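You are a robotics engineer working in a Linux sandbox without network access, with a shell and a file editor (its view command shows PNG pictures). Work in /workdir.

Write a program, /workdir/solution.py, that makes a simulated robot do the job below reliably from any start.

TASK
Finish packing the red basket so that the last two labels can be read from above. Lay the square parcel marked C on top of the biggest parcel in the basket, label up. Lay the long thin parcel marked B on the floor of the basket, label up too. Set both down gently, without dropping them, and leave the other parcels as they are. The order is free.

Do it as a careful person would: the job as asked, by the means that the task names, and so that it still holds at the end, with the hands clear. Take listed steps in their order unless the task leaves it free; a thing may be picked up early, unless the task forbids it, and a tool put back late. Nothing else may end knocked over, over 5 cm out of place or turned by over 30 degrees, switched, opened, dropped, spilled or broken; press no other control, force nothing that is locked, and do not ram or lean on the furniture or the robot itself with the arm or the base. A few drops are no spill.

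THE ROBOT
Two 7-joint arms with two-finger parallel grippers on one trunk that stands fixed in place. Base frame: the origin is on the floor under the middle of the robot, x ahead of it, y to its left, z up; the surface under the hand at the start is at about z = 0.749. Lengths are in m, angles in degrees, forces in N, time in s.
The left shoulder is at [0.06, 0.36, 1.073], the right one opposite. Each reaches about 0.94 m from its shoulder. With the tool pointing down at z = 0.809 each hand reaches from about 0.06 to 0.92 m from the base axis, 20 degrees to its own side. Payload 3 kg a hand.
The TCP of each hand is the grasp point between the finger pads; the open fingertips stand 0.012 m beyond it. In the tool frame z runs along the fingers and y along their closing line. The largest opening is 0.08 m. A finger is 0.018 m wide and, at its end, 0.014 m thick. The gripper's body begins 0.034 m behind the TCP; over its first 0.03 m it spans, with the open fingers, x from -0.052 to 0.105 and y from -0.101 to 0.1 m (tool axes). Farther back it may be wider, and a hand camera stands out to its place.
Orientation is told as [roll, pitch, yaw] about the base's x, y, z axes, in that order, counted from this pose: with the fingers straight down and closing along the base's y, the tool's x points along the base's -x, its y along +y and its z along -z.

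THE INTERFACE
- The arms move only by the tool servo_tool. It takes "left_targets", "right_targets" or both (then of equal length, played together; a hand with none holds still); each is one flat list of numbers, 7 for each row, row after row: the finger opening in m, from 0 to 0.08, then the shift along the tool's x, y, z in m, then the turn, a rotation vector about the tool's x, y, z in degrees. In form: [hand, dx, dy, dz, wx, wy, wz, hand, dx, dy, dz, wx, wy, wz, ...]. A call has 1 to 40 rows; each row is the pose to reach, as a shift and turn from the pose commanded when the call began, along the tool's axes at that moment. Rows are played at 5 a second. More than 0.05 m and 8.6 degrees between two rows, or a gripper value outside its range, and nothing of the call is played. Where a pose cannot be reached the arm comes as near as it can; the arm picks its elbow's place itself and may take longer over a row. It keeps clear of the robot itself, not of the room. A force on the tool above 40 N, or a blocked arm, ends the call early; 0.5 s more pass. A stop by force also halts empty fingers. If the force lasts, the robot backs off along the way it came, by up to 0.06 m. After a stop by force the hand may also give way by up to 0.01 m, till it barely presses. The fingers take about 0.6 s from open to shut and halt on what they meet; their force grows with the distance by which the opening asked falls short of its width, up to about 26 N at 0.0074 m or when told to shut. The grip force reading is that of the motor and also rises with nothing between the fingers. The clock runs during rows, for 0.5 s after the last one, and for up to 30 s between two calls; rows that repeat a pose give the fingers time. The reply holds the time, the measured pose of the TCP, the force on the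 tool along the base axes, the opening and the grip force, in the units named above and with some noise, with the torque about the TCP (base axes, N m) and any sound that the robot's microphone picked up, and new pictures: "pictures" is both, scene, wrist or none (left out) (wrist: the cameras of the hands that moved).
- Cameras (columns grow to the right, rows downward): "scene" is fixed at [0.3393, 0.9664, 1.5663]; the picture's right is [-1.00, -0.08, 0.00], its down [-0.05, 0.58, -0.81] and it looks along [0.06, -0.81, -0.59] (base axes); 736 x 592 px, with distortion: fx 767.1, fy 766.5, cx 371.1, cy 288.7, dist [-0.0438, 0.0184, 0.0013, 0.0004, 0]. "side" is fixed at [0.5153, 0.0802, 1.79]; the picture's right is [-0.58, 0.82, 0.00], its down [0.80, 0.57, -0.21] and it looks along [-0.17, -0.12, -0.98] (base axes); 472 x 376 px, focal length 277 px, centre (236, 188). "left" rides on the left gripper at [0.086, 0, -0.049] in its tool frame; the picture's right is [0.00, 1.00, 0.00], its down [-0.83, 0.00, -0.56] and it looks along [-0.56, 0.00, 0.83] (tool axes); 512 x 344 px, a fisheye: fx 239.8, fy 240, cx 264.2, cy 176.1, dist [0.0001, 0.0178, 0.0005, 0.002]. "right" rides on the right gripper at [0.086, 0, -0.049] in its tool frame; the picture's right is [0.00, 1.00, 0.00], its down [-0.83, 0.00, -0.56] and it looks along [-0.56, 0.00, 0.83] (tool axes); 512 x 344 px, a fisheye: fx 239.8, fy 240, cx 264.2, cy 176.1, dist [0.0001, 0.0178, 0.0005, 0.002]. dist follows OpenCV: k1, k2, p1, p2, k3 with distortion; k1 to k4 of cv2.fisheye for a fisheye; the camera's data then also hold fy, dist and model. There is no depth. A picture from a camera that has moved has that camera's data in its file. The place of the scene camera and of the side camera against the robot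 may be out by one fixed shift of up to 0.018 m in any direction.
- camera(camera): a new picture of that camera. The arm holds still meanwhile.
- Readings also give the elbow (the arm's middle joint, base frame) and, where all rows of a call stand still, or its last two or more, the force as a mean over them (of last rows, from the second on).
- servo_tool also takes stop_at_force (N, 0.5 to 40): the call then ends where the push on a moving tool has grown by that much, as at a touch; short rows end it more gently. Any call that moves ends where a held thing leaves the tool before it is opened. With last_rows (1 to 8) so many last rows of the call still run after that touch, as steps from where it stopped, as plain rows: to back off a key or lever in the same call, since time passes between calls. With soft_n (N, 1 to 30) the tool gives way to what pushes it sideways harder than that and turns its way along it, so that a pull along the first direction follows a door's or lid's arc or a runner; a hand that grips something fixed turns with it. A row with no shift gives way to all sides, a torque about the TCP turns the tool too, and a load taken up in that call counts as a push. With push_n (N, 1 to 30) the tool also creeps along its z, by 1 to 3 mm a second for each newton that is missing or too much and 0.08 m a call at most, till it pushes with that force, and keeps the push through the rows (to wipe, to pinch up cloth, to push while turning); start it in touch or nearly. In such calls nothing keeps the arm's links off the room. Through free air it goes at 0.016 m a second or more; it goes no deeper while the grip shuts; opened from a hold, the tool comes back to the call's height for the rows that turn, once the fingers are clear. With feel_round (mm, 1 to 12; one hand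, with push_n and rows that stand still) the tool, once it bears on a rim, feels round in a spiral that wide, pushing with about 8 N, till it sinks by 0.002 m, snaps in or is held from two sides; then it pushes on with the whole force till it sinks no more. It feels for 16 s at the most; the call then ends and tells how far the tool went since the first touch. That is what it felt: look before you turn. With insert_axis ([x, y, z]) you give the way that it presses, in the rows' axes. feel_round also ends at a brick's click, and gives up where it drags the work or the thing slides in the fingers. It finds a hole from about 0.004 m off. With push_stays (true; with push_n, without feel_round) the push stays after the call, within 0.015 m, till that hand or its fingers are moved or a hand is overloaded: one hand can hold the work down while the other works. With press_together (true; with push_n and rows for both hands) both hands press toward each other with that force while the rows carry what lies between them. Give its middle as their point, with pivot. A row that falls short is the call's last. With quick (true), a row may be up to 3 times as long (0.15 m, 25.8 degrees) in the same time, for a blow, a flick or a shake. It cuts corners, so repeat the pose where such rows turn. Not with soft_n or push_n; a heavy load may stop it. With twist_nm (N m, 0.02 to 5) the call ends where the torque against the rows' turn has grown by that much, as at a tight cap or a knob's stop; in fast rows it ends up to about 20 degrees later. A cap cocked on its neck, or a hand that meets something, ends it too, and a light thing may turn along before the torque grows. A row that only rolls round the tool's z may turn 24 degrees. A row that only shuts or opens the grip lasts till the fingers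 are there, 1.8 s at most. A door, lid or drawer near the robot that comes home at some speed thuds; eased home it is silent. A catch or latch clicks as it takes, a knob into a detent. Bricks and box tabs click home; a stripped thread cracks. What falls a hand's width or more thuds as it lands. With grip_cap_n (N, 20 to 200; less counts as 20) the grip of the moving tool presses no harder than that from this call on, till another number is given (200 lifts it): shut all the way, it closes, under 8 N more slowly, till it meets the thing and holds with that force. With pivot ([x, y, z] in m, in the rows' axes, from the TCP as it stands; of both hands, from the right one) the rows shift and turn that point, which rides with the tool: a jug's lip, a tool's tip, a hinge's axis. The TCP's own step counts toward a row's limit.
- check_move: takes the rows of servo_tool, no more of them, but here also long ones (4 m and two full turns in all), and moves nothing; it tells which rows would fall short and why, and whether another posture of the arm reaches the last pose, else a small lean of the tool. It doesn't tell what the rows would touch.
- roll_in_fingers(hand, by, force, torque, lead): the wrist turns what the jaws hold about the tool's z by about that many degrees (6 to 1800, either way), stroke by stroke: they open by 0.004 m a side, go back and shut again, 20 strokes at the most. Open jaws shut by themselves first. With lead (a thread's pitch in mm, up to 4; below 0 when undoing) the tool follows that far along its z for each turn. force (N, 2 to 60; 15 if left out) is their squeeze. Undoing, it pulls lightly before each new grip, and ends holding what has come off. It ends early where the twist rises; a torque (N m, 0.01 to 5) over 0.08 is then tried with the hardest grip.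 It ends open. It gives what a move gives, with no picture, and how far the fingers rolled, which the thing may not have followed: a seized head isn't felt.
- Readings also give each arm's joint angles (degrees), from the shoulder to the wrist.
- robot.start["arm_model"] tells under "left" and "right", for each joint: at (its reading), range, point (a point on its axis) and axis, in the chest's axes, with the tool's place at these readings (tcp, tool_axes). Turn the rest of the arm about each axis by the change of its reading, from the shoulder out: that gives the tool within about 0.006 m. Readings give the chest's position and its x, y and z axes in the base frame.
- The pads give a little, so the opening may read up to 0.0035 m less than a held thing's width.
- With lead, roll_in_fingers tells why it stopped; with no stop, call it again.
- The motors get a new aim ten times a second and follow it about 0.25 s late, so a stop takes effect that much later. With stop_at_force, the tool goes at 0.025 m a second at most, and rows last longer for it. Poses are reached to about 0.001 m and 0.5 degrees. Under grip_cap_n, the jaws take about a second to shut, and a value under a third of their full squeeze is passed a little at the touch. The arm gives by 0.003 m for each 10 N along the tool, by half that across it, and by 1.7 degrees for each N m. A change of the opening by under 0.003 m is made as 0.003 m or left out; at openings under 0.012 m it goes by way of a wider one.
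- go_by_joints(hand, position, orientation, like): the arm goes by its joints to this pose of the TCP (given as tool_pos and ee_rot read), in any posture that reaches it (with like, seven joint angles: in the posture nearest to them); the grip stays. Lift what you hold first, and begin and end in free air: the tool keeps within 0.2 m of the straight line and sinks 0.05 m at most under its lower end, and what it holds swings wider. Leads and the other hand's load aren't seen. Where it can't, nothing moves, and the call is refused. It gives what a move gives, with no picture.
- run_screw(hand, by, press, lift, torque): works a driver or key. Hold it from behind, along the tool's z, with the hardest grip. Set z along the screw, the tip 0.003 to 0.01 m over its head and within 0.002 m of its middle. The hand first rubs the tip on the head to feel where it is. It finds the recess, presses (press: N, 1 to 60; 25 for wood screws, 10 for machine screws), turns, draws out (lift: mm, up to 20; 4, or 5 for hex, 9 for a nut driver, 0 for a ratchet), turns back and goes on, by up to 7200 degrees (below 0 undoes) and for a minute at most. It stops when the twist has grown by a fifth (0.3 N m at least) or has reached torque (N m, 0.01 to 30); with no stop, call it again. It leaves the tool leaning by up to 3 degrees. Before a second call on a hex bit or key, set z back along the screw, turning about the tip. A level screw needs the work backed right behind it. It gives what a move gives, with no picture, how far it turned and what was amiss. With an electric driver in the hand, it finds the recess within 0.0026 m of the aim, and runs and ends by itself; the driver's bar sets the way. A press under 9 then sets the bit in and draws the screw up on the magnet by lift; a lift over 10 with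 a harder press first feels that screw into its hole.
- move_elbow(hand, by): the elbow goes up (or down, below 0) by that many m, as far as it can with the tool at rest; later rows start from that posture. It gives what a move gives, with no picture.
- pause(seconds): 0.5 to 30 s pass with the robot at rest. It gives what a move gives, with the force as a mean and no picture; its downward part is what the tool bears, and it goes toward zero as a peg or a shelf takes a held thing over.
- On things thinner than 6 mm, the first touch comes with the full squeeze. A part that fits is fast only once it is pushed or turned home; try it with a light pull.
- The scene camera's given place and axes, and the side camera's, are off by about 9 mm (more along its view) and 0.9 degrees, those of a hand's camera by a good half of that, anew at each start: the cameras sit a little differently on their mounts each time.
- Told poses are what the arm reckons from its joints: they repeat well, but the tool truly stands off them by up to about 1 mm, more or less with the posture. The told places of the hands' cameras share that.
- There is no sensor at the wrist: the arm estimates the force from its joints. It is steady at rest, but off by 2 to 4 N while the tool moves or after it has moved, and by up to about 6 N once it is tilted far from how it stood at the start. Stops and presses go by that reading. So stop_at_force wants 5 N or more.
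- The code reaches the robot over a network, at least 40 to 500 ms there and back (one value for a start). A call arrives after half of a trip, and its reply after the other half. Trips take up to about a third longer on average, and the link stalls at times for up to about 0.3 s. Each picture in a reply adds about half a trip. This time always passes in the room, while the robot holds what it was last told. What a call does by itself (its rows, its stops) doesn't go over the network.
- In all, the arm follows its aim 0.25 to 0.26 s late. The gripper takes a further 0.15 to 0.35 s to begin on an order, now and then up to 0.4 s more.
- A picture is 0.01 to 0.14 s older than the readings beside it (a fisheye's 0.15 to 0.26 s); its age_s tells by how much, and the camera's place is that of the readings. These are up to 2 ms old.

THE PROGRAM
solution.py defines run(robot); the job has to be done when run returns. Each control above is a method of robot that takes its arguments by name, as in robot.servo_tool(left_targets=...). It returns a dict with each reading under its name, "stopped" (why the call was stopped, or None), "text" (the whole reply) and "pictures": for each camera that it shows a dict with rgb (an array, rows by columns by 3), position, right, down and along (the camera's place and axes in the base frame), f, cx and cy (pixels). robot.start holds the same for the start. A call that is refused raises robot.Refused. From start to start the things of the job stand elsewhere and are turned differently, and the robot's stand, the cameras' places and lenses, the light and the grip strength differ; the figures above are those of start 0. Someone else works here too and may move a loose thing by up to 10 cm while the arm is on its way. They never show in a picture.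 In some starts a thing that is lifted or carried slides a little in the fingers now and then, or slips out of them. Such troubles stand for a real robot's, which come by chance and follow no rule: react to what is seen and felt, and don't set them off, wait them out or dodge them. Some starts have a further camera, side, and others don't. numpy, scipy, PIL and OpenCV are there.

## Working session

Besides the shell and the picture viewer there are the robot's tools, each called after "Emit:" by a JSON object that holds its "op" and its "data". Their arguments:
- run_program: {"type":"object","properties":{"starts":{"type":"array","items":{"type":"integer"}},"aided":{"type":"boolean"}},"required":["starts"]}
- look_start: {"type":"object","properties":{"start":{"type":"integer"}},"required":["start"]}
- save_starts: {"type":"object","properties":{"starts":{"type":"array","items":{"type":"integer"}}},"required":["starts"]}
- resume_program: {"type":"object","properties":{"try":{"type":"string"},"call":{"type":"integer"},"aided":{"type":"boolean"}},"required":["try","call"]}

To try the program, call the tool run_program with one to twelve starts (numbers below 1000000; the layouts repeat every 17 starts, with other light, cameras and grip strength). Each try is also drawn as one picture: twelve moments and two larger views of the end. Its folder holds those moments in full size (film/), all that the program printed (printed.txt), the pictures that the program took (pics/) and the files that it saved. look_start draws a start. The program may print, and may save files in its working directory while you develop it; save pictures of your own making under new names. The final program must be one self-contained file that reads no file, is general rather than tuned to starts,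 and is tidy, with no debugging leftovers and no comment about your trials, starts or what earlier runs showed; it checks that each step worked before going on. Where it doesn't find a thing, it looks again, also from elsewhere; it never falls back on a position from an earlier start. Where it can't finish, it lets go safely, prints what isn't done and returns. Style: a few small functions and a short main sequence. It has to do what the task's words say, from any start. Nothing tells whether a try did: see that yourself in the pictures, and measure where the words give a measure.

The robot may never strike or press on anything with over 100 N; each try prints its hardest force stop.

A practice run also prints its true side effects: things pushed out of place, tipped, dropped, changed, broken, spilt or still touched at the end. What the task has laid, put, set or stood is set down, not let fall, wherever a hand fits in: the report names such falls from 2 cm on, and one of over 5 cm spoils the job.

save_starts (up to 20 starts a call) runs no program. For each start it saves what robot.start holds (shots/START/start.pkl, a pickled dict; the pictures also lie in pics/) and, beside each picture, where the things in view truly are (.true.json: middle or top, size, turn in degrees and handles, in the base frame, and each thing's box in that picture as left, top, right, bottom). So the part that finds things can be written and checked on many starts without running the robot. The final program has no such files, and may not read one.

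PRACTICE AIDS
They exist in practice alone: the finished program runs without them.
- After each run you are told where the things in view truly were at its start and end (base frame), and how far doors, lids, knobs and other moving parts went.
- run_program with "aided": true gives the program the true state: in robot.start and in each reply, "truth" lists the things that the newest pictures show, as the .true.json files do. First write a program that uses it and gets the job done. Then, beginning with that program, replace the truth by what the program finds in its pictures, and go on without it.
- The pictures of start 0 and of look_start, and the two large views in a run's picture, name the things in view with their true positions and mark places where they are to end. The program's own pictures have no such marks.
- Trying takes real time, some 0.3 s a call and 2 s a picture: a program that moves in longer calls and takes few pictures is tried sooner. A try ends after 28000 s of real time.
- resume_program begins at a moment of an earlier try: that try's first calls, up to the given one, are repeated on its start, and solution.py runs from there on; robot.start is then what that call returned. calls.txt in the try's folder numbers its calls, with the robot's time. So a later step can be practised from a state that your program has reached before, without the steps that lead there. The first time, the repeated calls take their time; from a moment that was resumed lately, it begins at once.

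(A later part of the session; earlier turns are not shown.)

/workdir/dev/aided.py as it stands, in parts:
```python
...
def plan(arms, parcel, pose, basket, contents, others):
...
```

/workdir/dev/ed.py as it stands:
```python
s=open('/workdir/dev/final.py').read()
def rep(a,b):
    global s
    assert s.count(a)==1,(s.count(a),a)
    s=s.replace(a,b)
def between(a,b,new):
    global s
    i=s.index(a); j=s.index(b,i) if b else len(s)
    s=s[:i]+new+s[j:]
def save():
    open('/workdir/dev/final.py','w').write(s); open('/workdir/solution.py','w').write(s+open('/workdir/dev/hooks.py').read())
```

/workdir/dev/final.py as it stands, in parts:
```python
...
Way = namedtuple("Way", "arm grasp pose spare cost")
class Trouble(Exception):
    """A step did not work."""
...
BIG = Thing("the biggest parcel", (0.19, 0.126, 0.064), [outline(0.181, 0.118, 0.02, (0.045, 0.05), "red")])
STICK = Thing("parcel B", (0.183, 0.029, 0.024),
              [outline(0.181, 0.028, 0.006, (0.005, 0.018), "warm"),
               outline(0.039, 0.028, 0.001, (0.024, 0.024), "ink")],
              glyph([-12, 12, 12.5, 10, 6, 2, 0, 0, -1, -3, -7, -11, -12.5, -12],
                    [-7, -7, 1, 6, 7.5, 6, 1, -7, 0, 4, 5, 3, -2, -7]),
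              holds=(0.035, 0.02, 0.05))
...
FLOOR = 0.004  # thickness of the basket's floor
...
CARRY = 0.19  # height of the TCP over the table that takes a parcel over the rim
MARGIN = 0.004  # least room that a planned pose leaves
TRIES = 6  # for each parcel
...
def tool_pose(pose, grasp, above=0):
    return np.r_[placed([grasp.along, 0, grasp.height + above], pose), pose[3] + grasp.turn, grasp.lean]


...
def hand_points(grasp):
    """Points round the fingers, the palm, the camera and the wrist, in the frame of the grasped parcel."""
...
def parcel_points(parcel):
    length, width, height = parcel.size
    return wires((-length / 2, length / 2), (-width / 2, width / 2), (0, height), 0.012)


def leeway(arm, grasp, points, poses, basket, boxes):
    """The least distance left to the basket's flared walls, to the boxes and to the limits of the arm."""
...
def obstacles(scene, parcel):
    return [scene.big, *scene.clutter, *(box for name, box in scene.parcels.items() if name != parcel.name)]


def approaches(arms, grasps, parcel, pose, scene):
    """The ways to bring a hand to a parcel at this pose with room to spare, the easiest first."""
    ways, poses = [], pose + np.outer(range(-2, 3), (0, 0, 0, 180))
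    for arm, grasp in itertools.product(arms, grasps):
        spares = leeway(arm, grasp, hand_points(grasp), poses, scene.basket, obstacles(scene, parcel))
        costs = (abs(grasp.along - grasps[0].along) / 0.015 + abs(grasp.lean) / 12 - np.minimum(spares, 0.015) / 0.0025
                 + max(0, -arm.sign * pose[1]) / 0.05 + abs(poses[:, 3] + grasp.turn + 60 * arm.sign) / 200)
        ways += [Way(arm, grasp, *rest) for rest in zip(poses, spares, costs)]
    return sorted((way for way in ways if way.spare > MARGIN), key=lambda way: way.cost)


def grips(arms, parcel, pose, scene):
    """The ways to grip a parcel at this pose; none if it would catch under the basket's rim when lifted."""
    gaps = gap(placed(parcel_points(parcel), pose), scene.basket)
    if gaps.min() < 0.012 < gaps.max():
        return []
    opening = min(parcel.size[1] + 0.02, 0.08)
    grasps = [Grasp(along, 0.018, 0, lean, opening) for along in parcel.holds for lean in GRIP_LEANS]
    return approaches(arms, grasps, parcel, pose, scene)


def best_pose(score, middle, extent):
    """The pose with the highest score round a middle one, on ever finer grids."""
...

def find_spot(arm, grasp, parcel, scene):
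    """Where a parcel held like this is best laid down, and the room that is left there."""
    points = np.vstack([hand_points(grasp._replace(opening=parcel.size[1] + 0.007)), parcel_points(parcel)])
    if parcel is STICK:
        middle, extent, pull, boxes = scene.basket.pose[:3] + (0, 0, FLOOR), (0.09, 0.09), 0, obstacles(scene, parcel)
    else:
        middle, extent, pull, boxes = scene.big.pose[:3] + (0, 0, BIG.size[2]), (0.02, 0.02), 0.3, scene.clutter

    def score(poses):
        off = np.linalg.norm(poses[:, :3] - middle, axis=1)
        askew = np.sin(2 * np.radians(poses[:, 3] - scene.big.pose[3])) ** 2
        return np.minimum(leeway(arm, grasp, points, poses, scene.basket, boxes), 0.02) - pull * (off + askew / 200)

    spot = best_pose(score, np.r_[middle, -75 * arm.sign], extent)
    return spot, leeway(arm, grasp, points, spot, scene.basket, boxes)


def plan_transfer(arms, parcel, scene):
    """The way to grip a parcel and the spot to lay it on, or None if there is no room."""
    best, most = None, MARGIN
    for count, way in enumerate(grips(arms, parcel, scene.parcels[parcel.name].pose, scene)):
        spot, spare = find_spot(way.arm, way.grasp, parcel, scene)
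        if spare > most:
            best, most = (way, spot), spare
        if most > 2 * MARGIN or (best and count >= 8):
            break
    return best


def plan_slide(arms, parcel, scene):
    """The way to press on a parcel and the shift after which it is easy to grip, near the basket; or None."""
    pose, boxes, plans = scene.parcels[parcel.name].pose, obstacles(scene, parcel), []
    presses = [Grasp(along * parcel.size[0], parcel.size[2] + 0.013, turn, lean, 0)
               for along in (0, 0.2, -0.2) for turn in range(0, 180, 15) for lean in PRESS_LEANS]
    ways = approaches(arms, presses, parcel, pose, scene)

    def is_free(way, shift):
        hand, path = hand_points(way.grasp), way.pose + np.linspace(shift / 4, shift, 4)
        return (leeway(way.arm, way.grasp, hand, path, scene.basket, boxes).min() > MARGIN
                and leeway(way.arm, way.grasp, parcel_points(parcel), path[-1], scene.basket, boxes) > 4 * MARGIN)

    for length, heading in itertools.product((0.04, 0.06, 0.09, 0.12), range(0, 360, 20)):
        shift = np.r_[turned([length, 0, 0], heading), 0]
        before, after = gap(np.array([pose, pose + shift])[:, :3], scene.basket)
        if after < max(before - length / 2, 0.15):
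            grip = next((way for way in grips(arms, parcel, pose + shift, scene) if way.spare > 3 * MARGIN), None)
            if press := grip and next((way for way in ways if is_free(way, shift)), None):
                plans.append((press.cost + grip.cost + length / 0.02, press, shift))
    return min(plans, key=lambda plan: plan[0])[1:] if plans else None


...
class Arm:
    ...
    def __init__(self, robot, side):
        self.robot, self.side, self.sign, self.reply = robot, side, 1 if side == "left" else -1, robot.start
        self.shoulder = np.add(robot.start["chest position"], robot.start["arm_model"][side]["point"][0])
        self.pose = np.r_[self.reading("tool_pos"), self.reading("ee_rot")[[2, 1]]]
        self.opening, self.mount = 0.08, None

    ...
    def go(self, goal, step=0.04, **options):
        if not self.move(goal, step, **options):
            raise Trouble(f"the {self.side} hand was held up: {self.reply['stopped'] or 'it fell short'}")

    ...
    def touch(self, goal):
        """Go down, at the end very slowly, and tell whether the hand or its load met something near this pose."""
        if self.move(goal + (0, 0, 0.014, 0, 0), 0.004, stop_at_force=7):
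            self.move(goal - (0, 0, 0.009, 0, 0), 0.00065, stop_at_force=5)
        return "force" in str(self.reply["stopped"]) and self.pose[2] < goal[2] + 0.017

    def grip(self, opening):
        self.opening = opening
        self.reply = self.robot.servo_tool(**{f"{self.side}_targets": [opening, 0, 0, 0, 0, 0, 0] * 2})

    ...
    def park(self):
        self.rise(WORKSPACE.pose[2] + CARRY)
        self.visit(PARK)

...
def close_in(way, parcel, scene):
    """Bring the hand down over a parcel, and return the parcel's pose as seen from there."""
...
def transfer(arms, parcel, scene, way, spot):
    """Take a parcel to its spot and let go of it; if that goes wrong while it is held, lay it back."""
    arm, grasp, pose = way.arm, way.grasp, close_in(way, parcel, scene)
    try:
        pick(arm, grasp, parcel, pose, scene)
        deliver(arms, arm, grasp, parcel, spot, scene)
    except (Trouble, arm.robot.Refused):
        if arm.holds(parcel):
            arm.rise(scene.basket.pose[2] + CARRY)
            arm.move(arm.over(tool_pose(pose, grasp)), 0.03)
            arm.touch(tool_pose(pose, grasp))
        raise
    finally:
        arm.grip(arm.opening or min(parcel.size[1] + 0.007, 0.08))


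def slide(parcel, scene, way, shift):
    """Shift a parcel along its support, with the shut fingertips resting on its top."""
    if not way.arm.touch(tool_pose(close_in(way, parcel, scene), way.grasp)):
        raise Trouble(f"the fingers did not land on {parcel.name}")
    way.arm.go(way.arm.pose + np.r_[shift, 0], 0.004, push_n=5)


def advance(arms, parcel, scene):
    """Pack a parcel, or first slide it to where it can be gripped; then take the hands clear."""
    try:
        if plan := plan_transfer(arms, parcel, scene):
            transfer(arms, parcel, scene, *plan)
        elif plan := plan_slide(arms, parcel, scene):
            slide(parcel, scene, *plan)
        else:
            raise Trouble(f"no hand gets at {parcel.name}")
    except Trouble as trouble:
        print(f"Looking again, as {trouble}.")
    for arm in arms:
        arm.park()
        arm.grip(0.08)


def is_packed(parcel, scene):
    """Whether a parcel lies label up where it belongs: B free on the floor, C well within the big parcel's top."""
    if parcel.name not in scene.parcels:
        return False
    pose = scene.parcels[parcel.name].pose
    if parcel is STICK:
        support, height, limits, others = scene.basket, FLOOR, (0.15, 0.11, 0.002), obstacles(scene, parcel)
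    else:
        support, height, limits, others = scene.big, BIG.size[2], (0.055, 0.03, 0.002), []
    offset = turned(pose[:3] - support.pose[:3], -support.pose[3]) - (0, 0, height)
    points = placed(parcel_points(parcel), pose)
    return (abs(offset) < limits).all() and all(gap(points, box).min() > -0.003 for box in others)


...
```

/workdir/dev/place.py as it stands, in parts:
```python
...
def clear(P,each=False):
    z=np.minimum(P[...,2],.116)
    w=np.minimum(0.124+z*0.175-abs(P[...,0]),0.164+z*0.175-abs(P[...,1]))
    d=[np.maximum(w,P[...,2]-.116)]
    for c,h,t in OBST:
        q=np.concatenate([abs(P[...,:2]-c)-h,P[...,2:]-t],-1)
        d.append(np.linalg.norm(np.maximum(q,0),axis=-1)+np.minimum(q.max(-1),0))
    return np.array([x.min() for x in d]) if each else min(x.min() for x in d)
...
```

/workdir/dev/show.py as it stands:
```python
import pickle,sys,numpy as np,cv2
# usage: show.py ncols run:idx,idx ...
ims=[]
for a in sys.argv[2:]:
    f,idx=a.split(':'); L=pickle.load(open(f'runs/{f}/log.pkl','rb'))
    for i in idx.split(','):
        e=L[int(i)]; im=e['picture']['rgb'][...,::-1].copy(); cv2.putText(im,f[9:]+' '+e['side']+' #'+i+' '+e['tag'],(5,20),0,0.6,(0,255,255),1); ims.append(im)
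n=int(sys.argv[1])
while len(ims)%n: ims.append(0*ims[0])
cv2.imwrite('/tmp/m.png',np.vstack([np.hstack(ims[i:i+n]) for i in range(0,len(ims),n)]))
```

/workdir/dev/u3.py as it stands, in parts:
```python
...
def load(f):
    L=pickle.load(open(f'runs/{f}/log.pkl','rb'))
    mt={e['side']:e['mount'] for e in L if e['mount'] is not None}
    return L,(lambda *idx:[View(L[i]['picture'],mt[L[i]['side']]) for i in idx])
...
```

```bash
cd /workdir && for s in 215 234 230 227 216 219; do echo == $s; grep "move\|close_in\|plan_slide\|find_spot\|grasp_as" runs/014_start$s/notes.txt | sed 's/stopped in row/r/; s/(.*commanded pose//' | cut -c1-220 | tail -14; done; python - <<'E'
import pickle
for s in (215,234):
    L=pickle.load(open(f'runs/014_start{s}/log.pkl','rb'))
    print(s,[(i,l['side'][0],float(round(l['pose'][2],3))) for i,l in enumerate(L) if l['pose'][2]<0.95])
E
```

```text
== 215
find_spot 8.0s left [0.035, 0.018, 0.0, 0.0, 0.049] [0.6538, 0.1588, 0.756, -185.0] 0.0119
close_in 16.4s left [0.035, 0.018, 0.0, 0.0, 0.049] [0.343, 0.0375, 0.752, -61.7584] [0.3433, 0.037, 0.752, -61.8495] 0.0646
grasp_as_seen 0.2s [0.0351, 0.0183, 0.0, 0.0, 0.049]
  move left 148.2 [0.6188, 0.1619, 0.7653, -185.0, 0.0] [0.6194, 0.1621, 0.7743, -184.9, 0.2] r 26  now l [-0.3, -0.3, 0.1] 0.0288 [20.9, 35.8, -1.3, 116.2, 1.0, 28.0, -166.0]
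plan_slide 0.7s left [0.0, 0.045, 15.0, 40.0, 0.0] 0.0205 [0.04, 0.0, 0.0, 0.0]
plan_slide 0.8s left [0.0, 0.045, 15.0, 40.0, 0.0] 0.0188 [0.04, 0.0, 0.0, 0.0]
plan_slide 1.3s left [0.0, 0.045, 15.0, 40.0, 0.0] 0.0191 [0.04, 0.0, 0.0, 0.0]
plan_slide 0.7s left [0.0, 0.045, 15.0, 40.0, 0.0] 0.0198 [0.04, 0.0, 0.0, 0.0]
plan_slide 0.6s left [0.0, 0.045, 15.0, 40.0, 0.0] 0.019 [0.04, 0.0, 0.0, 0.0]
plan_slide 0.6s left [0.0, 0.045, 15.0, 40.0, 0.0] 0.0193 [0.04, 0.0, 0.0, 0.0]
== 234
plan_slide 6.9s right [0.0, 0.037, 120.0, 50.0, 0.0] 0.028 [-0.0104, -0.0591, 0.0, 0.0]
plan_slide 1.1s right [0.0, 0.037, 120.0, 50.0, 0.0] 0.0272 [-0.0104, -0.0591, 0.0, 0.0]
plan_slide 1.0s right [0.0, 0.037, 120.0, 50.0, 0.0] 0.0276 [-0.0104, -0.0591, 0.0, 0.0]
plan_slide 1.1s right [0.0, 0.037, 120.0, 50.0, 0.0] 0.0275 [-0.0104, -0.0591, 0.0, 0.0]
plan_slide 1.1s right [0.0, 0.037, 120.0, 50.0, 0.0] 0.0279 [-0.0104, -0.0591, 0.0, 0.0]
plan_slide 1.2s right [0.0, 0.037, 120.0, 50.0, 0.0] 0.0276 [-0.0104, -0.0591, 0.0, 0.0]
find_spot 0.8s left [0.0, 0.018, 0.0, 0.0, 0.08] [0.724, 0.0934, 0.825, -6.5625] 0.0271
close_in 15.8s left [0.0, 0.018, 0.0, 0.0, 0.08] [0.3394, 0.0989, 0.757, 5.8538] [0.3391, 0.0994, 0.757, 5.5831] 0.0723
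  move left 948.0 [0.724, 0.0934, 0.834, -6.5625, 0.0] [0.724, 0.0937, 0.8427, -6.8, 0.1] r 26  now l [-0.1, 2.1, 0.1] 0.0733 [44.6, 49.8, -29.2, 84.3, 27.8, 53.2, 0.4]
== 230
find_spot 1.9s right [0.035, 0.018, 0.0, 30.0, 0.049] [0.6476, 0.0396, 0.7492, 175.625] 0.0048
find_spot 1.5s right [0.05, 0.018, 0.0, 30.0, 0.049] [0.6131, 0.0914, 0.7492, -85.3125] 0.0036
find_spot 1.3s right [0.05, 0.018, 0.0, 20.0, 0.049] [0.6448, 0.0404, 0.7492, 174.6875] 0.0076
find_spot 1.2s right [0.02, 0.018, 0.0, 30.0, 0.049] [0.6396, 0.0408, 0.7492, 173.125] 0.008
close_in 18.1s right [0.02, 0.018, 0.0, 30.0, 0.049] [0.3234, -0.4224, 0.7452, 62.5821] [0.324, -0.4214, 0.7452, 62.5538] 0.0136
grasp_as_seen 0.2s [0.0198, 0.0176, 0.0, 30.0, 0.049]
  move right 157.6 [0.6199, 0.0432, 0.7578, 173.125, 30.0] [0.6201, 0.0435, 0.7677, 173.0, 30.0] r 28  now  [-2.2, 0.4, 0.0] 0.0294 [36.4, 46.5, -0.9, 100.2, -62.5, 22.1, -80.2]
find_spot 1.6s left [0.018, 0.018, 0.0, 20.0, 0.08] [0.7158, 0.1524, 0.8125, -184.375] 0.0261
find_spot 1.9s right [0.0, 0.018, 0.0, 0.0, 0.08] [0.6931, 0.1293, 0.8127, -4.375] -0.0051
find_spot 2.0s right [0.0, 0.018, 0.0, 10.0, 0.08] [0.698, 0.1386, 0.8127, 202.8125] 0.02
close_in 12.5s right [0.0, 0.018, 0.0, 10.0, 0.08] [0.3774, -0.1165, 0.7447, 67.3066] [0.3775, -0.115, 0.7447, 66.3983] 0.0235
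  move right 301.6 [0.698, 0.1386, 0.8217, 202.8125, 10.0] [0.6985, 0.1398, 0.8303, 202.7, 10.3] r 33  now  [0.5, -0.4, 0.5] 0.0732 [25.2, 64.7, 23.1, 58.4, -29.0, 51.7, -152.2]
== 227
find_spot 4.1s right [0.035, 0.018, 0.0, 0.0, 0.049] [0.762, -0.0019, 0.7507, 171.875] 0.0117
close_in 16.3s right [0.035, 0.018, 0.0, 0.0, 0.049] [0.4962, -0.3972, 0.7467, 17.8162] [0.4964, -0.3972, 0.7467, 17.3654] 0.1604
grasp_as_seen 0.3s [0.0344, 0.0174, 0.0, 0.0, 0.049]
  move right 168.2 [0.728, 0.003, 0.7592, 171.875, 0.0] [0.7282, 0.0035, 0.7689, 172.1, 0.0] r 27  now  [-2.7, -0.6, 2.7] 0.029 [24.1, 62.8, 6.8, 65.1, -7.7, 52.6, -140.1]
find_spot 0.7s left [0.0, 0.018, 0.0, 0.0, 0.08] [0.8137, 0.1376, 0.8147, 2.5] 0.0091
close_in 13.0s left [0.0, 0.018, 0.0, 0.0, 0.08] [0.4154, 0.342, 0.7467, -131.4905] [0.4152, 0.3412, 0.7467, -131.2609] 0.046
  move left 264.8 [0.8137, 0.1376, 0.8237, 2.5, 0.0] [0.8141, 0.1378, 0.8325, 2.4, 0.2] r 27  now l [-0.9, 1.5, 0.5] 0.0735 [35.6, 70.1, -39.2, 51.9, 39.5, 68.8, 5.8]
== 216
find_spot 3.0s right [0.035, 0.018, 0.0, 20.0, 0.049] [0.6753, -0.021, 0.7528, 168.75] 0.0112
close_in 15.6s right [0.035, 0.018, 0.0, 20.0, 0.049] [0.3313, -0.2707, 0.7488, 83.7494] [0.3312, -0.2702, 0.7488, 83.7662] 0.0333
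grasp_as_seen 0.3s [0.035, 0.0173, 0.0, 20.0, 0.049]
  move right 138.8 [0.641, -0.0142, 0.7612, 168.75, 20.0] [0.6413, -0.0137, 0.7711, 168.6, 20.0] r 25  now  [-2.0, 0.0, 1.2] 0.0292 [38.0, 44.5, -7.8, 105.0, -27.5, 18.1, -110.2]
find_spot 1.1s left [0.018, 0.018, 0.0, 30.0, 0.08] [0.748, 0.0952, 0.8169, -183.125] 0.0249
close_in 11.4s left [0.018, 0.018, 0.0, 30.0, 0.08] [0.3079, 0.2159, 0.7489, -110.5624] [0.3067, 0.2154, 0.7489, -110.7514] 0.0196
  move left 221.6 [0.73, 0.0962, 0.8259, -183.125, 30.0] [0.7298, 0.0956, 0.8352, -183.1, 30.3] r 28  now l [-1.5, -2.6, -0.5] 0.0733 [21.7, 41.4, -3.4, 103.2, -43.8, 8.5, -121.5]
== 219
find_spot 2.1s right [0.035, 0.018, 0.0, 10.0, 0.049] [0.6864, 0.0083, 0.749, 161.25] 0.0128
close_in 16.6s right [0.035, 0.018, 0.0, 10.0, 0.049] [0.3088, -0.1929, 0.745, 106.9328] [0.3071, -0.1916, 0.745, 106.3479] 0.0173
grasp_as_seen 0.6s [0.0344, 0.0176, 0.0, 10.0, 0.049]
  move right 160.8 [0.6539, 0.0194, 0.7576, 161.25, 10.0] [0.6539, 0.0197, 0.7669, 161.1, 9.9] r 27  now  [0.3, 1.0, -0.8] 0.0288 [35.7, 49.8, -2.6, 92.0, -11.2, 32.8, -117.9]
find_spot 0.7s left [0.0, 0.018, 0.0, 0.0, 0.08] [0.7757, 0.1173, 0.813, -7.1875] 0.0274
close_in 12.7s left [0.0, 0.018, 0.0, 0.0, 0.08] [0.4668, 0.135, 0.745, 12.3161] [0.4672, 0.1363, 0.745, 11.6717] 0.0297
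  move left 250.3 [0.7757, 0.1173, 0.822, -7.1875, 0.0] [0.7762, 0.1168, 0.8314, -7.5, 0.0] r 28  now l [-1.9, 0.0, -0.1] 0.0733 [13.8, 54.8, 7.3, 70.0, -6.9, 55.5, 14.4]
215 [(18, 'l', 0.861), (19, 'l', 0.828), (20, 'l', 0.942), (26, 'l', 0.862), (31, 'l', 0.861), (36, 'l', 0.862), (41, 'l', 0.862), (46, 'l', 0.862), (51, 'l', 0.863)]
234 [(18, 'r', 0.866), (41, 'r', 0.866), (64, 'r', 0.867), (87, 'r', 0.866), (110, 'r', 0.867), (133, 'r', 0.867), (156, 'l', 0.868), (157, 'l', 0.832), (158, 'l', 0.948)]
```

```bash
cd /workdir && python dev/show.py 3 014_start215:26 014_start234:18 014_start230:18,19,21 014_start216:18,19,26,27; grep "plan_slide\|close_in" runs/014_start237/notes.txt runs/014_start224/notes.txt | cut -c1-200
```

```text
runs/014_start237/notes.txt:close_in 14.0s right [0.035, 0.018, 0.0, 0.0, 0.049] [0.5621, -0.3441, 0.7585, -4.6654] [0.5625, -0.3435, 0.7585, -7.0994] 0.191
runs/014_start237/notes.txt:plan_slide 3.3s left [0.0, 0.045, 90.0, 0.0, 0.0] 0.0259 [-0.0306, -0.0257, 0.0, 0.0]
runs/014_start237/notes.txt:close_in 12.7s left [0.0, 0.045, 90.0, 0.0, 0.0] [0.4079, 0.2843, 0.7587, -112.5181] [0.4083, 0.2844, 0.7587, -111.731] 0.0259
runs/014_start237/notes.txt:close_in 12.6s left [0.0, 0.018, 0.0, 10.0, 0.08] [0.3783, 0.2595, 0.7587, -112.6896] [0.3778, 0.2596, 0.7587, -113.0664] 0.0143
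runs/014_start224/notes.txt:plan_slide 3.3s right [-0.0366, 0.037, 30.0, 0.0, 0.0] 0.0164 [-0.03, -0.052, 0.0, 0.0]
runs/014_start224/notes.txt:close_in 16.5s left [0.035, 0.018, 0.0, 0.0, 0.049] [0.5574, -0.1976, 0.7594, -139.9983] [0.5567, -0.1983, 0.7594, -142.0199] 0.0128
runs/014_start224/notes.txt:close_in 10.4s left [0.0, 0.018, 0.0, 10.0, 0.08] [0.3589, 0.4678, 0.7595, 4.6206] [0.3594, 0.4685, 0.7595, 3.708] 0.0426
```

View /tmp/m.png

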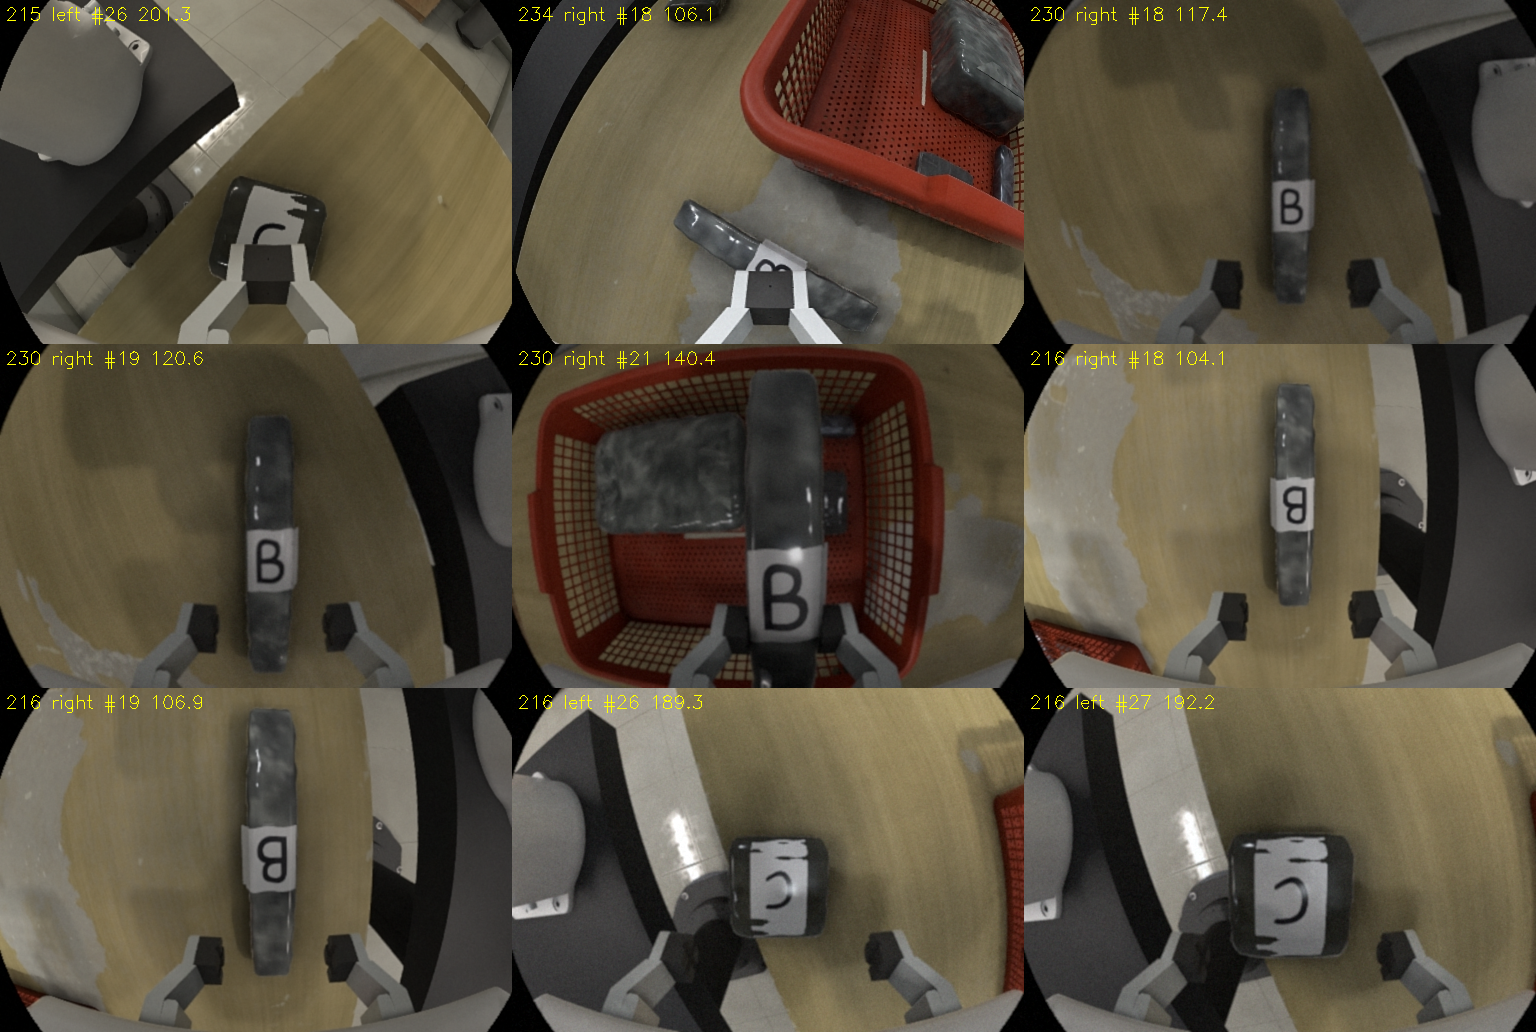

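```bash
cd /workdir/dev && python - <<'E'
from ed import *
rep("parcel.size[2] + 0.013, turn, lean, 0)","parcel.size[2] + 0.013, turn, lean, 0.08)")
between("def approaches(","def grips(",'''def approaches(arms, grasps, parcel, pose, scene):
    """The ways to bring a hand to a parcel at this pose with room to spare, the most promising first."""
    ways, poses = [], pose + np.outer(range(-2, 3), (0, 0, 0, 180))
    for arm, grasp in itertools.product(arms, grasps):
        spares = leeway(arm, grasp, hand_points(grasp), poses, scene.basket, obstacles(scene, parcel))
        oddness = abs(grasp.along - grasps[0].along) / 0.015 + abs(grasp.lean) / 12
        strain = max(0, -arm.sign * pose[1]) / 0.05 + abs(poses[:, 3] + grasp.turn + 60 * arm.sign) / 200
        costs = oddness + strain + arm.failed_leans.count(grasp.lean) ** 2 / 2 - np.minimum(spares, 0.015) / 0.0025
        ways += [Way(arm, grasp, *rest) for rest in zip(poses, spares, costs)]
    return sorted((way for way in ways if way.spare > MARGIN), key=lambda way: way.cost)


''')
between("def find_spot(","def plan_slide(",'''def find_spot(arm, grasp, parcel, scene):
    """Where a parcel held like this is best laid down, and the room left there, less a part for lying off centre."""
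    points = np.vstack([hand_points(grasp._replace(opening=parcel.size[1] + RELEASE)), parcel_points(parcel)])
    if parcel is STICK:
        middle, extent, pull, boxes = scene.basket.pose[:3] + (0, 0, FLOOR), (0.09, 0.09), 0, obstacles(scene, parcel)
    else:
        middle, extent, pull, boxes = scene.big.pose[:3] + (0, 0, BIG.size[2]), (0.02, 0.02), 0.3, scene.clutter

    def score(poses):
        off = np.linalg.norm(poses[..., :3] - middle, axis=-1)
        askew = np.sin(2 * np.radians(poses[..., 3] - scene.big.pose[3])) ** 2
        return np.minimum(leeway(arm, grasp, points, poses, scene.basket, boxes), 0.013) - pull * (off + askew / 200)

    spot = best_pose(score, np.r_[middle, -75 * arm.sign], extent)
    return spot, score(spot)


def plan_transfer(arms, parcel, scene):
    """The way to grip a parcel and the spot to lay it on, or None if there is no room."""
    best, most = None, MARGIN
    for count, way in enumerate(grips(arms, parcel, scene.parcels[parcel.name].pose, scene)):
        spot, room = find_spot(way.arm, way.grasp, parcel, scene)
        if room > most:
            best, most = (way, spot), room
        if most > 2.5 * MARGIN or (best and count >= 8):
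            break
    return best


''')
rep("MARGIN = 0.004","RELEASE = 0.007  # by how much the fingers open to let go\nMARGIN = 0.004")
rep("min(parcel.size[1] + 0.007, 0.08)","min(parcel.size[1] + RELEASE, 0.08)")
rep("self.opening, self.mount = 0.08, None","self.opening, self.mount, self.failed_leans = 0.08, None, []")
between("def slide(","def is_packed(",'''def slide(parcel, scene, way, shift):
    """Shift a parcel along its support, with the shut fingertips resting on its top."""
    arm, pose = way.arm, close_in(way, parcel, scene)
    arm.grip(0)
    if not arm.touch(tool_pose(pose, way.grasp)):
        raise Trouble(f"the fingers did not land on {parcel.name}")
    arm.go(arm.pose + np.r_[shift, 0], 0.004, push_n=5)


def advance(arms, parcel, scene):
    """Pack a parcel, or first slide it to where it can be gripped; then take the hands clear."""
    try:
        if plan := plan_transfer(arms, parcel, scene):
            transfer(arms, parcel, scene, *plan)
        elif plan := plan_slide(arms, parcel, scene):
            slide(parcel, scene, *plan)
        else:
            print(f"Looking again, as no hand gets at {parcel.name}.")
    except Trouble as trouble:
        print(f"Looking again, as {trouble}.")
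        plan[0].arm.failed_leans.append(plan[0].grasp.lean)
    for arm in arms:
        arm.park()
        arm.grip(0.08)


''')
save()
E
python u7.py 0 100 | grep "None\|^\[" & python u7.py 1 100 | grep "None\|^\["; wait
```

```text
parcel C [ 0.646 -0.009  0.75   3.437] basket [  0.657   0.216 -97.385] gap 0.026 1.0s None
parcel B [  0.544  -0.026   0.75  -24.631] basket [  0.67    0.165 -97.149] gap 0.008 0.8s None
parcel B [ 0.671 -0.121  0.75  14.452] basket [  0.668   0.085 -87.341] gap 0.008 0.9s None
parcel B [ 0.609 -0.005  0.75   0.779] basket [  0.645   0.2   -96.311] gap 0.010 1.1s None
[565, 98, 4]
parcel C [ 0.518  0.293  0.75  68.28 ] basket [  0.712   0.196 -87.975] gap 0.033 0.8s None
parcel C [ 0.483  0.245  0.75  81.36 ] basket [  0.637   0.108 -97.394] gap 0.013 0.9s None
parcel B [ 0.552  0.068  0.75  81.512] basket [  0.714   0.216 -93.03 ] gap -0.002 0.7s None
parcel C [ 0.587 -0.055  0.75   8.141] basket [  0.678   0.168 -87.253] gap 0.021 0.9s None
parcel C [  0.491   0.345   0.75  -65.175] basket [  0.692   0.202 -86.854] gap 0.036 0.9s None
parcel C [ 0.478  0.321  0.75  -0.899] basket [  0.658   0.152 -96.326] gap 0.041 1.0s None
parcel B [ 0.524  0.001  0.75  84.072] basket [  0.697   0.136 -94.625] gap 0.004 0.9s None
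parcel C [  0.504   0.138   0.75  -80.223] basket [  0.68    0.158 -88.213] gap 0.020 0.9s None
[561, 96, 8]
```

Emit:
{"op": "run_program", "data": {"starts": [215,234,227,241,251,254,249,248,250,244,258,268]}}

```text
start 215: the program ran to its end; ended at 405 s after 141 calls; force stops 0; side effects: none; picture: runs/015_start215/film.png
truly, at the start (base frame, m): square parcel middle [0.288, 0.429, 0.768], turned -55.0 degrees; big parcel middle [0.722, 0.283, 0.788], turned -85.0 degrees; thin stick parcel middle [0.343, 0.037, 0.764], turned 118.0 degrees; red basket top [0.667, 0.224, 0.756], turned -85.0 degrees; tiny parcel middle [0.704, 0.102, 0.763], turned 5.0 degrees; red basket middle [0.667, 0.224, 0.812], turned -85.0 degrees; short roll parcel middle [0.789, 0.132, 0.767], turned -85.0 degrees
truly, at the end (base frame, m): square parcel middle [0.723, 0.285, 0.836], turned -175.0 degrees; big parcel middle [0.722, 0.283, 0.788], turned -85.0 degrees; thin stick parcel middle [0.655, 0.16, 0.768], turned 175.0 degrees; red basket top [0.667, 0.224, 0.756], turned -85.0 degrees
Looking again, as parcel B is no longer where it was seen.

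start 234: the program ran to its end; ended at 1218 s after 497 calls; force stops 1, the hardest at 40 N; side effects: none; picture: runs/015_start234/film.png
truly, at the start (base frame, m): square parcel middle [0.339, 0.099, 0.772], turned -174.0 degrees; big parcel middle [0.723, 0.093, 0.792], turned -97.0 degrees; thin stick parcel middle [0.524, -0.194, 0.768], turned -16.0 degrees; red basket top [0.657, 0.047, 0.76], turned -96.0 degrees; red basket middle [0.657, 0.047, 0.816], turned -96.0 degrees; tiny parcel middle [0.667, -0.081, 0.767], turned -7.0 degrees; short roll parcel middle [0.757, -0.069, 0.771], turned -97.0 degrees
truly, at the end (base frame, m): square parcel middle [0.724, 0.094, 0.84], turned 173.0 degrees; big parcel middle [0.723, 0.093, 0.792], turned -97.0 degrees; thin stick parcel middle [0.531, -0.149, 0.768], turned -13.0 degrees; red basket top [0.657, 0.047, 0.76], turned -96.0 degrees
Looking again, as the right hand was held up: it fell short.
Looking again, as the right hand was held up: stopped in row 9 (right hand): the force on the tool passed its limit at 40 N (the readings are from after the stop); the commanded pose is now the measured one.
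Looking again, as the right hand was held up: it fell short.
Looking again, as no hand gets at parcel B.
Looking again, as no hand gets at parcel B.
Looking again, as no hand gets at parcel B.
Looking again, as parcel C is no longer where it was seen.
Not done: parcel B was not seen lying label up in its place.

start 227: the program ran to its end; ended at 423 s after 130 calls; force stops 0; side effects: none; picture: runs/015_start227/film.png
truly, at the start (base frame, m): square parcel middle [0.416, 0.341, 0.763], turned 50.0 degrees; big parcel middle [0.837, 0.118, 0.783], turned -88.0 degrees; thin stick parcel middle [0.496, -0.398, 0.759], turned -163.0 degrees; red basket top [0.779, 0.062, 0.751], turned -87.0 degrees
truly, at the end (base frame, m): square parcel middle [0.835, 0.12, 0.831], turned -178.0 degrees; big parcel middle [0.837, 0.118, 0.783], turned -88.0 degrees; thin stick parcel middle [0.764, -0.002, 0.763], turned -8.0 degrees; red basket top [0.779, 0.062, 0.751], turned -87.0 degrees
truly, parts that move: left drawer of the table slides from 0 (shut) to 310 (open) mm: 0 at the start, 0 to 0 on the way, 0 at the end
Looking again, as the basket has moved.

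start 241: the program ran to its end; ended at 346 s after 122 calls; force stops 0; side effects: none; picture: runs/015_start241/film.png
truly, at the start (base frame, m): square parcel middle [0.359, 0.469, 0.761], turned -177.0 degrees; big parcel middle [0.711, 0.132, 0.781], turned -92.0 degrees; thin stick parcel middle [0.503, -0.157, 0.757], turned -141.0 degrees; red basket top [0.649, 0.081, 0.749], turned -92.0 degrees; tiny parcel middle [0.669, -0.045, 0.756], turned -3.0 degrees; red basket middle [0.649, 0.081, 0.805], turned -92.0 degrees; short roll parcel middle [0.758, -0.027, 0.76], turned -93.0 degrees
truly, at the end (base frame, m): square parcel middle [0.711, 0.133, 0.829], turned 177.0 degrees; big parcel middle [0.711, 0.132, 0.781], turned -92.0 degrees; thin stick parcel middle [0.627, 0.021, 0.761], turned -8.0 degrees; red basket top [0.649, 0.081, 0.749], turned -92.0 degrees

start 251: the program ran to its end; ended at 1271 s after 473 calls; force stops 0; side effects: none; picture: runs/015_start251/film.png
truly, at the start (base frame, m): square parcel middle [0.339, 0.099, 0.77], turned -174.0 degrees; big parcel middle [0.723, 0.093, 0.79], turned -97.0 degrees; thin stick parcel middle [0.524, -0.193, 0.766], turned -16.0 degrees; red basket top [0.657, 0.047, 0.758], turned -96.0 degrees; red basket middle [0.657, 0.047, 0.814], turned -96.0 degrees; tiny parcel middle [0.667, -0.08, 0.765], turned -7.0 degrees; short roll parcel middle [0.757, -0.069, 0.769], turned -97.0 degrees
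truly, at the end (base frame, m): square parcel middle [0.722, 0.093, 0.838], turned 174.0 degrees; big parcel middle [0.723, 0.093, 0.79], turned -97.0 degrees; thin stick parcel middle [0.501, -0.159, 0.766], turned -17.0 degrees; red basket top [0.657, 0.047, 0.758], turned -96.0 degrees
truly, parts that move: left drawer of the table slides from 0 (shut) to 310 (open) mm: 0 at the start, 0 to 0 on the way, 0 at the end; right drawer of the table slides from 0 (shut) to 310 (open) mm: 0 at the start, 0 to 0 on the way, 0 at the end
Looking again, as the right hand was held up: it fell short.
Looking again, as the right hand was held up: it fell short.
Not done: parcel B was not seen lying label up in its place.

start 254: the program ran to its end; ended at 321 s after 118 calls; force stops 0; side effects: none; picture: runs/015_start254/film.png
truly, at the start (base frame, m): square parcel middle [0.407, 0.284, 0.772], turned -112.0 degrees; big parcel middle [0.71, 0.204, 0.792], turned -89.0 degrees; thin stick parcel middle [0.489, -0.352, 0.768], turned 173.0 degrees; red basket top [0.651, 0.149, 0.76], turned -88.0 degrees; red basket middle [0.651, 0.149, 0.816], turned -88.0 degrees; tiny parcel middle [0.68, 0.024, 0.767], turned 1.0 degrees
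truly, at the end (base frame, m): square parcel middle [0.711, 0.204, 0.84], turned 1.0 degrees; big parcel middle [0.71, 0.204, 0.792], turned -89.0 degrees; thin stick parcel middle [0.635, 0.085, 0.772], turned -9.0 degrees; red basket top [0.651, 0.149, 0.76], turned -88.0 degrees
Looking again, as parcel C is no longer where it was seen.

start 249: the program ran to its end; ended at 265 s after 99 calls; force stops 0; side effects: none; picture: runs/015_start249/film.png
truly, at the start (base frame, m): square parcel middle [0.323, 0.132, 0.775], turned -55.0 degrees; big parcel middle [0.757, -0.015, 0.795], turned -85.0 degrees; thin stick parcel middle [0.378, -0.261, 0.771], turned 118.0 degrees; red basket top [0.703, -0.073, 0.763], turned -84.0 degrees; red basket middle [0.703, -0.073, 0.819], turned -84.0 degrees; tiny parcel middle [0.739, -0.196, 0.77], turned 5.0 degrees; short roll parcel middle [0.825, -0.166, 0.774], turned -85.0 degrees
truly, at the end (base frame, m): square parcel middle [0.748, -0.009, 0.843], turned 5.0 degrees; big parcel middle [0.757, -0.015, 0.795], turned -85.0 degrees; thin stick parcel middle [0.688, -0.137, 0.775], turned 174.0 degrees; red basket top [0.703, -0.073, 0.763], turned -84.0 degrees

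start 248: the program ran to its end; ended at 356 s after 118 calls; force stops 0; side effects: none; picture: runs/015_start248/film.png
truly, at the start (base frame, m): square parcel middle [0.275, 0.22, 0.763], turned -17.0 degrees; big parcel middle [0.712, 0.137, 0.783], turned -93.0 degrees; thin stick parcel middle [0.359, -0.368, 0.759], turned -19.0 degrees; red basket top [0.65, 0.086, 0.751], turned -93.0 degrees; tiny parcel middle [0.669, -0.04, 0.758], turned -3.0 degrees; red basket middle [0.65, 0.086, 0.807], turned -93.0 degrees; short roll parcel middle [0.758, -0.023, 0.762], turned -93.0 degrees
truly, at the end (base frame, m): square parcel middle [0.715, 0.137, 0.831], turned 177.0 degrees; big parcel middle [0.712, 0.137, 0.783], turned -93.0 degrees; thin stick parcel middle [0.628, 0.022, 0.763], turned 167.0 degrees; red basket top [0.65, 0.086, 0.751], turned -93.0 degrees
truly, parts that move: left drawer of the table slides from 0 (shut) to 310 (open) mm: 0 at the start, 0 to 0 on the way, 0 at the end; right drawer of the table slides from 0 (shut) to 310 (open) mm: 0 at the start, 0 to 0 on the way, 0 at the end
Looking again, as parcel C is no longer where it was seen.

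start 250: the program ran to its end; ended at 263 s after 99 calls; force stops 0; side effects: none; picture: runs/015_start250/film.png
truly, at the start (base frame, m): square parcel middle [0.307, 0.216, 0.773], turned 69.0 degrees; big parcel middle [0.747, 0.094, 0.793], turned -93.0 degrees; thin stick parcel middle [0.331, -0.271, 0.769], turned -96.0 degrees; red basket top [0.684, 0.044, 0.761], turned -93.0 degrees; red basket middle [0.684, 0.044, 0.817], turned -93.0 degrees; tiny parcel middle [0.702, -0.083, 0.768], turned -4.0 degrees
truly, at the end (base frame, m): square parcel middle [0.749, 0.094, 0.841], turned -4.0 degrees; big parcel middle [0.747, 0.094, 0.793], turned -93.0 degrees; thin stick parcel middle [0.674, -0.021, 0.773], turned -10.0 degrees; red basket top [0.684, 0.044, 0.761], turned -93.0 degrees

start 244: the program ran to its end; ended at 316 s after 118 calls; force stops 0; side effects: none; picture: runs/015_start244/film.png
truly, at the start (base frame, m): square parcel middle [0.316, 0.335, 0.757], turned 49.0 degrees; big parcel middle [0.737, 0.111, 0.777], turned -88.0 degrees; thin stick parcel middle [0.396, -0.405, 0.753], turned -163.0 degrees; red basket top [0.679, 0.055, 0.745], turned -87.0 degrees; red basket middle [0.679, 0.055, 0.801], turned -87.0 degrees; tiny parcel middle [0.709, -0.069, 0.752], turned 2.0 degrees
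truly, at the end (base frame, m): square parcel middle [0.738, 0.112, 0.825], turned -177.0 degrees; big parcel middle [0.737, 0.111, 0.777], turned -88.0 degrees; thin stick parcel middle [0.664, -0.01, 0.757], turned -8.0 degrees; red basket top [0.679, 0.055, 0.745], turned -87.0 degrees
Looking again, as parcel B is no longer where it was seen.

start 258: the program ran to its end; ended at 377 s after 122 calls; force stops 0; side effects: none; picture: runs/015_start258/film.png
truly, at the start (base frame, m): square parcel middle [0.359, 0.469, 0.77], turned -177.0 degrees; big parcel middle [0.711, 0.132, 0.79], turned -92.0 degrees; thin stick parcel middle [0.503, -0.157, 0.766], turned -141.0 degrees; red basket top [0.649, 0.081, 0.758], turned -92.0 degrees; tiny parcel middle [0.669, -0.045, 0.765], turned -3.0 degrees; red basket middle [0.649, 0.081, 0.814], turned -92.0 degrees; short roll parcel middle [0.758, -0.027, 0.769], turned -93.0 degrees
truly, at the end (base frame, m): square parcel middle [0.71, 0.134, 0.838], turned 177.0 degrees; big parcel middle [0.711, 0.132, 0.79], turned -92.0 degrees; thin stick parcel middle [0.627, 0.019, 0.77], turned -9.0 degrees; red basket top [0.649, 0.081, 0.758], turned -92.0 degrees
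truly, parts that move: left drawer of the table slides from 0 (shut) to 310 (open) mm: 0 at the start, 0 to 0 on the way, 0 at the end

start 268: the program ran to its end; ended at 1180 s after 473 calls; force stops 0; side effects: none; picture: runs/015_start268/film.png
truly, at the start (base frame, m): square parcel middle [0.339, 0.099, 0.762], turned -174.0 degrees; big parcel middle [0.723, 0.093, 0.782], turned -97.0 degrees; thin stick parcel middle [0.524, -0.194, 0.758], turned -16.0 degrees; red basket top [0.657, 0.047, 0.75], turned -96.0 degrees; red basket middle [0.657, 0.047, 0.806], turned -96.0 degrees; tiny parcel middle [0.667, -0.081, 0.757], turned -7.0 degrees
truly, at the end (base frame, m): square parcel middle [0.722, 0.094, 0.83], turned 173.0 degrees; big parcel middle [0.723, 0.093, 0.782], turned -97.0 degrees; thin stick parcel middle [0.498, -0.162, 0.758], turned -16.0 degrees; red basket top [0.657, 0.047, 0.75], turned -96.0 degrees
Looking again, as the right hand was held up: it fell short.
Looking again, as the right hand was held up: it fell short.
Not done: parcel B was not seen lying label up in its place.
```

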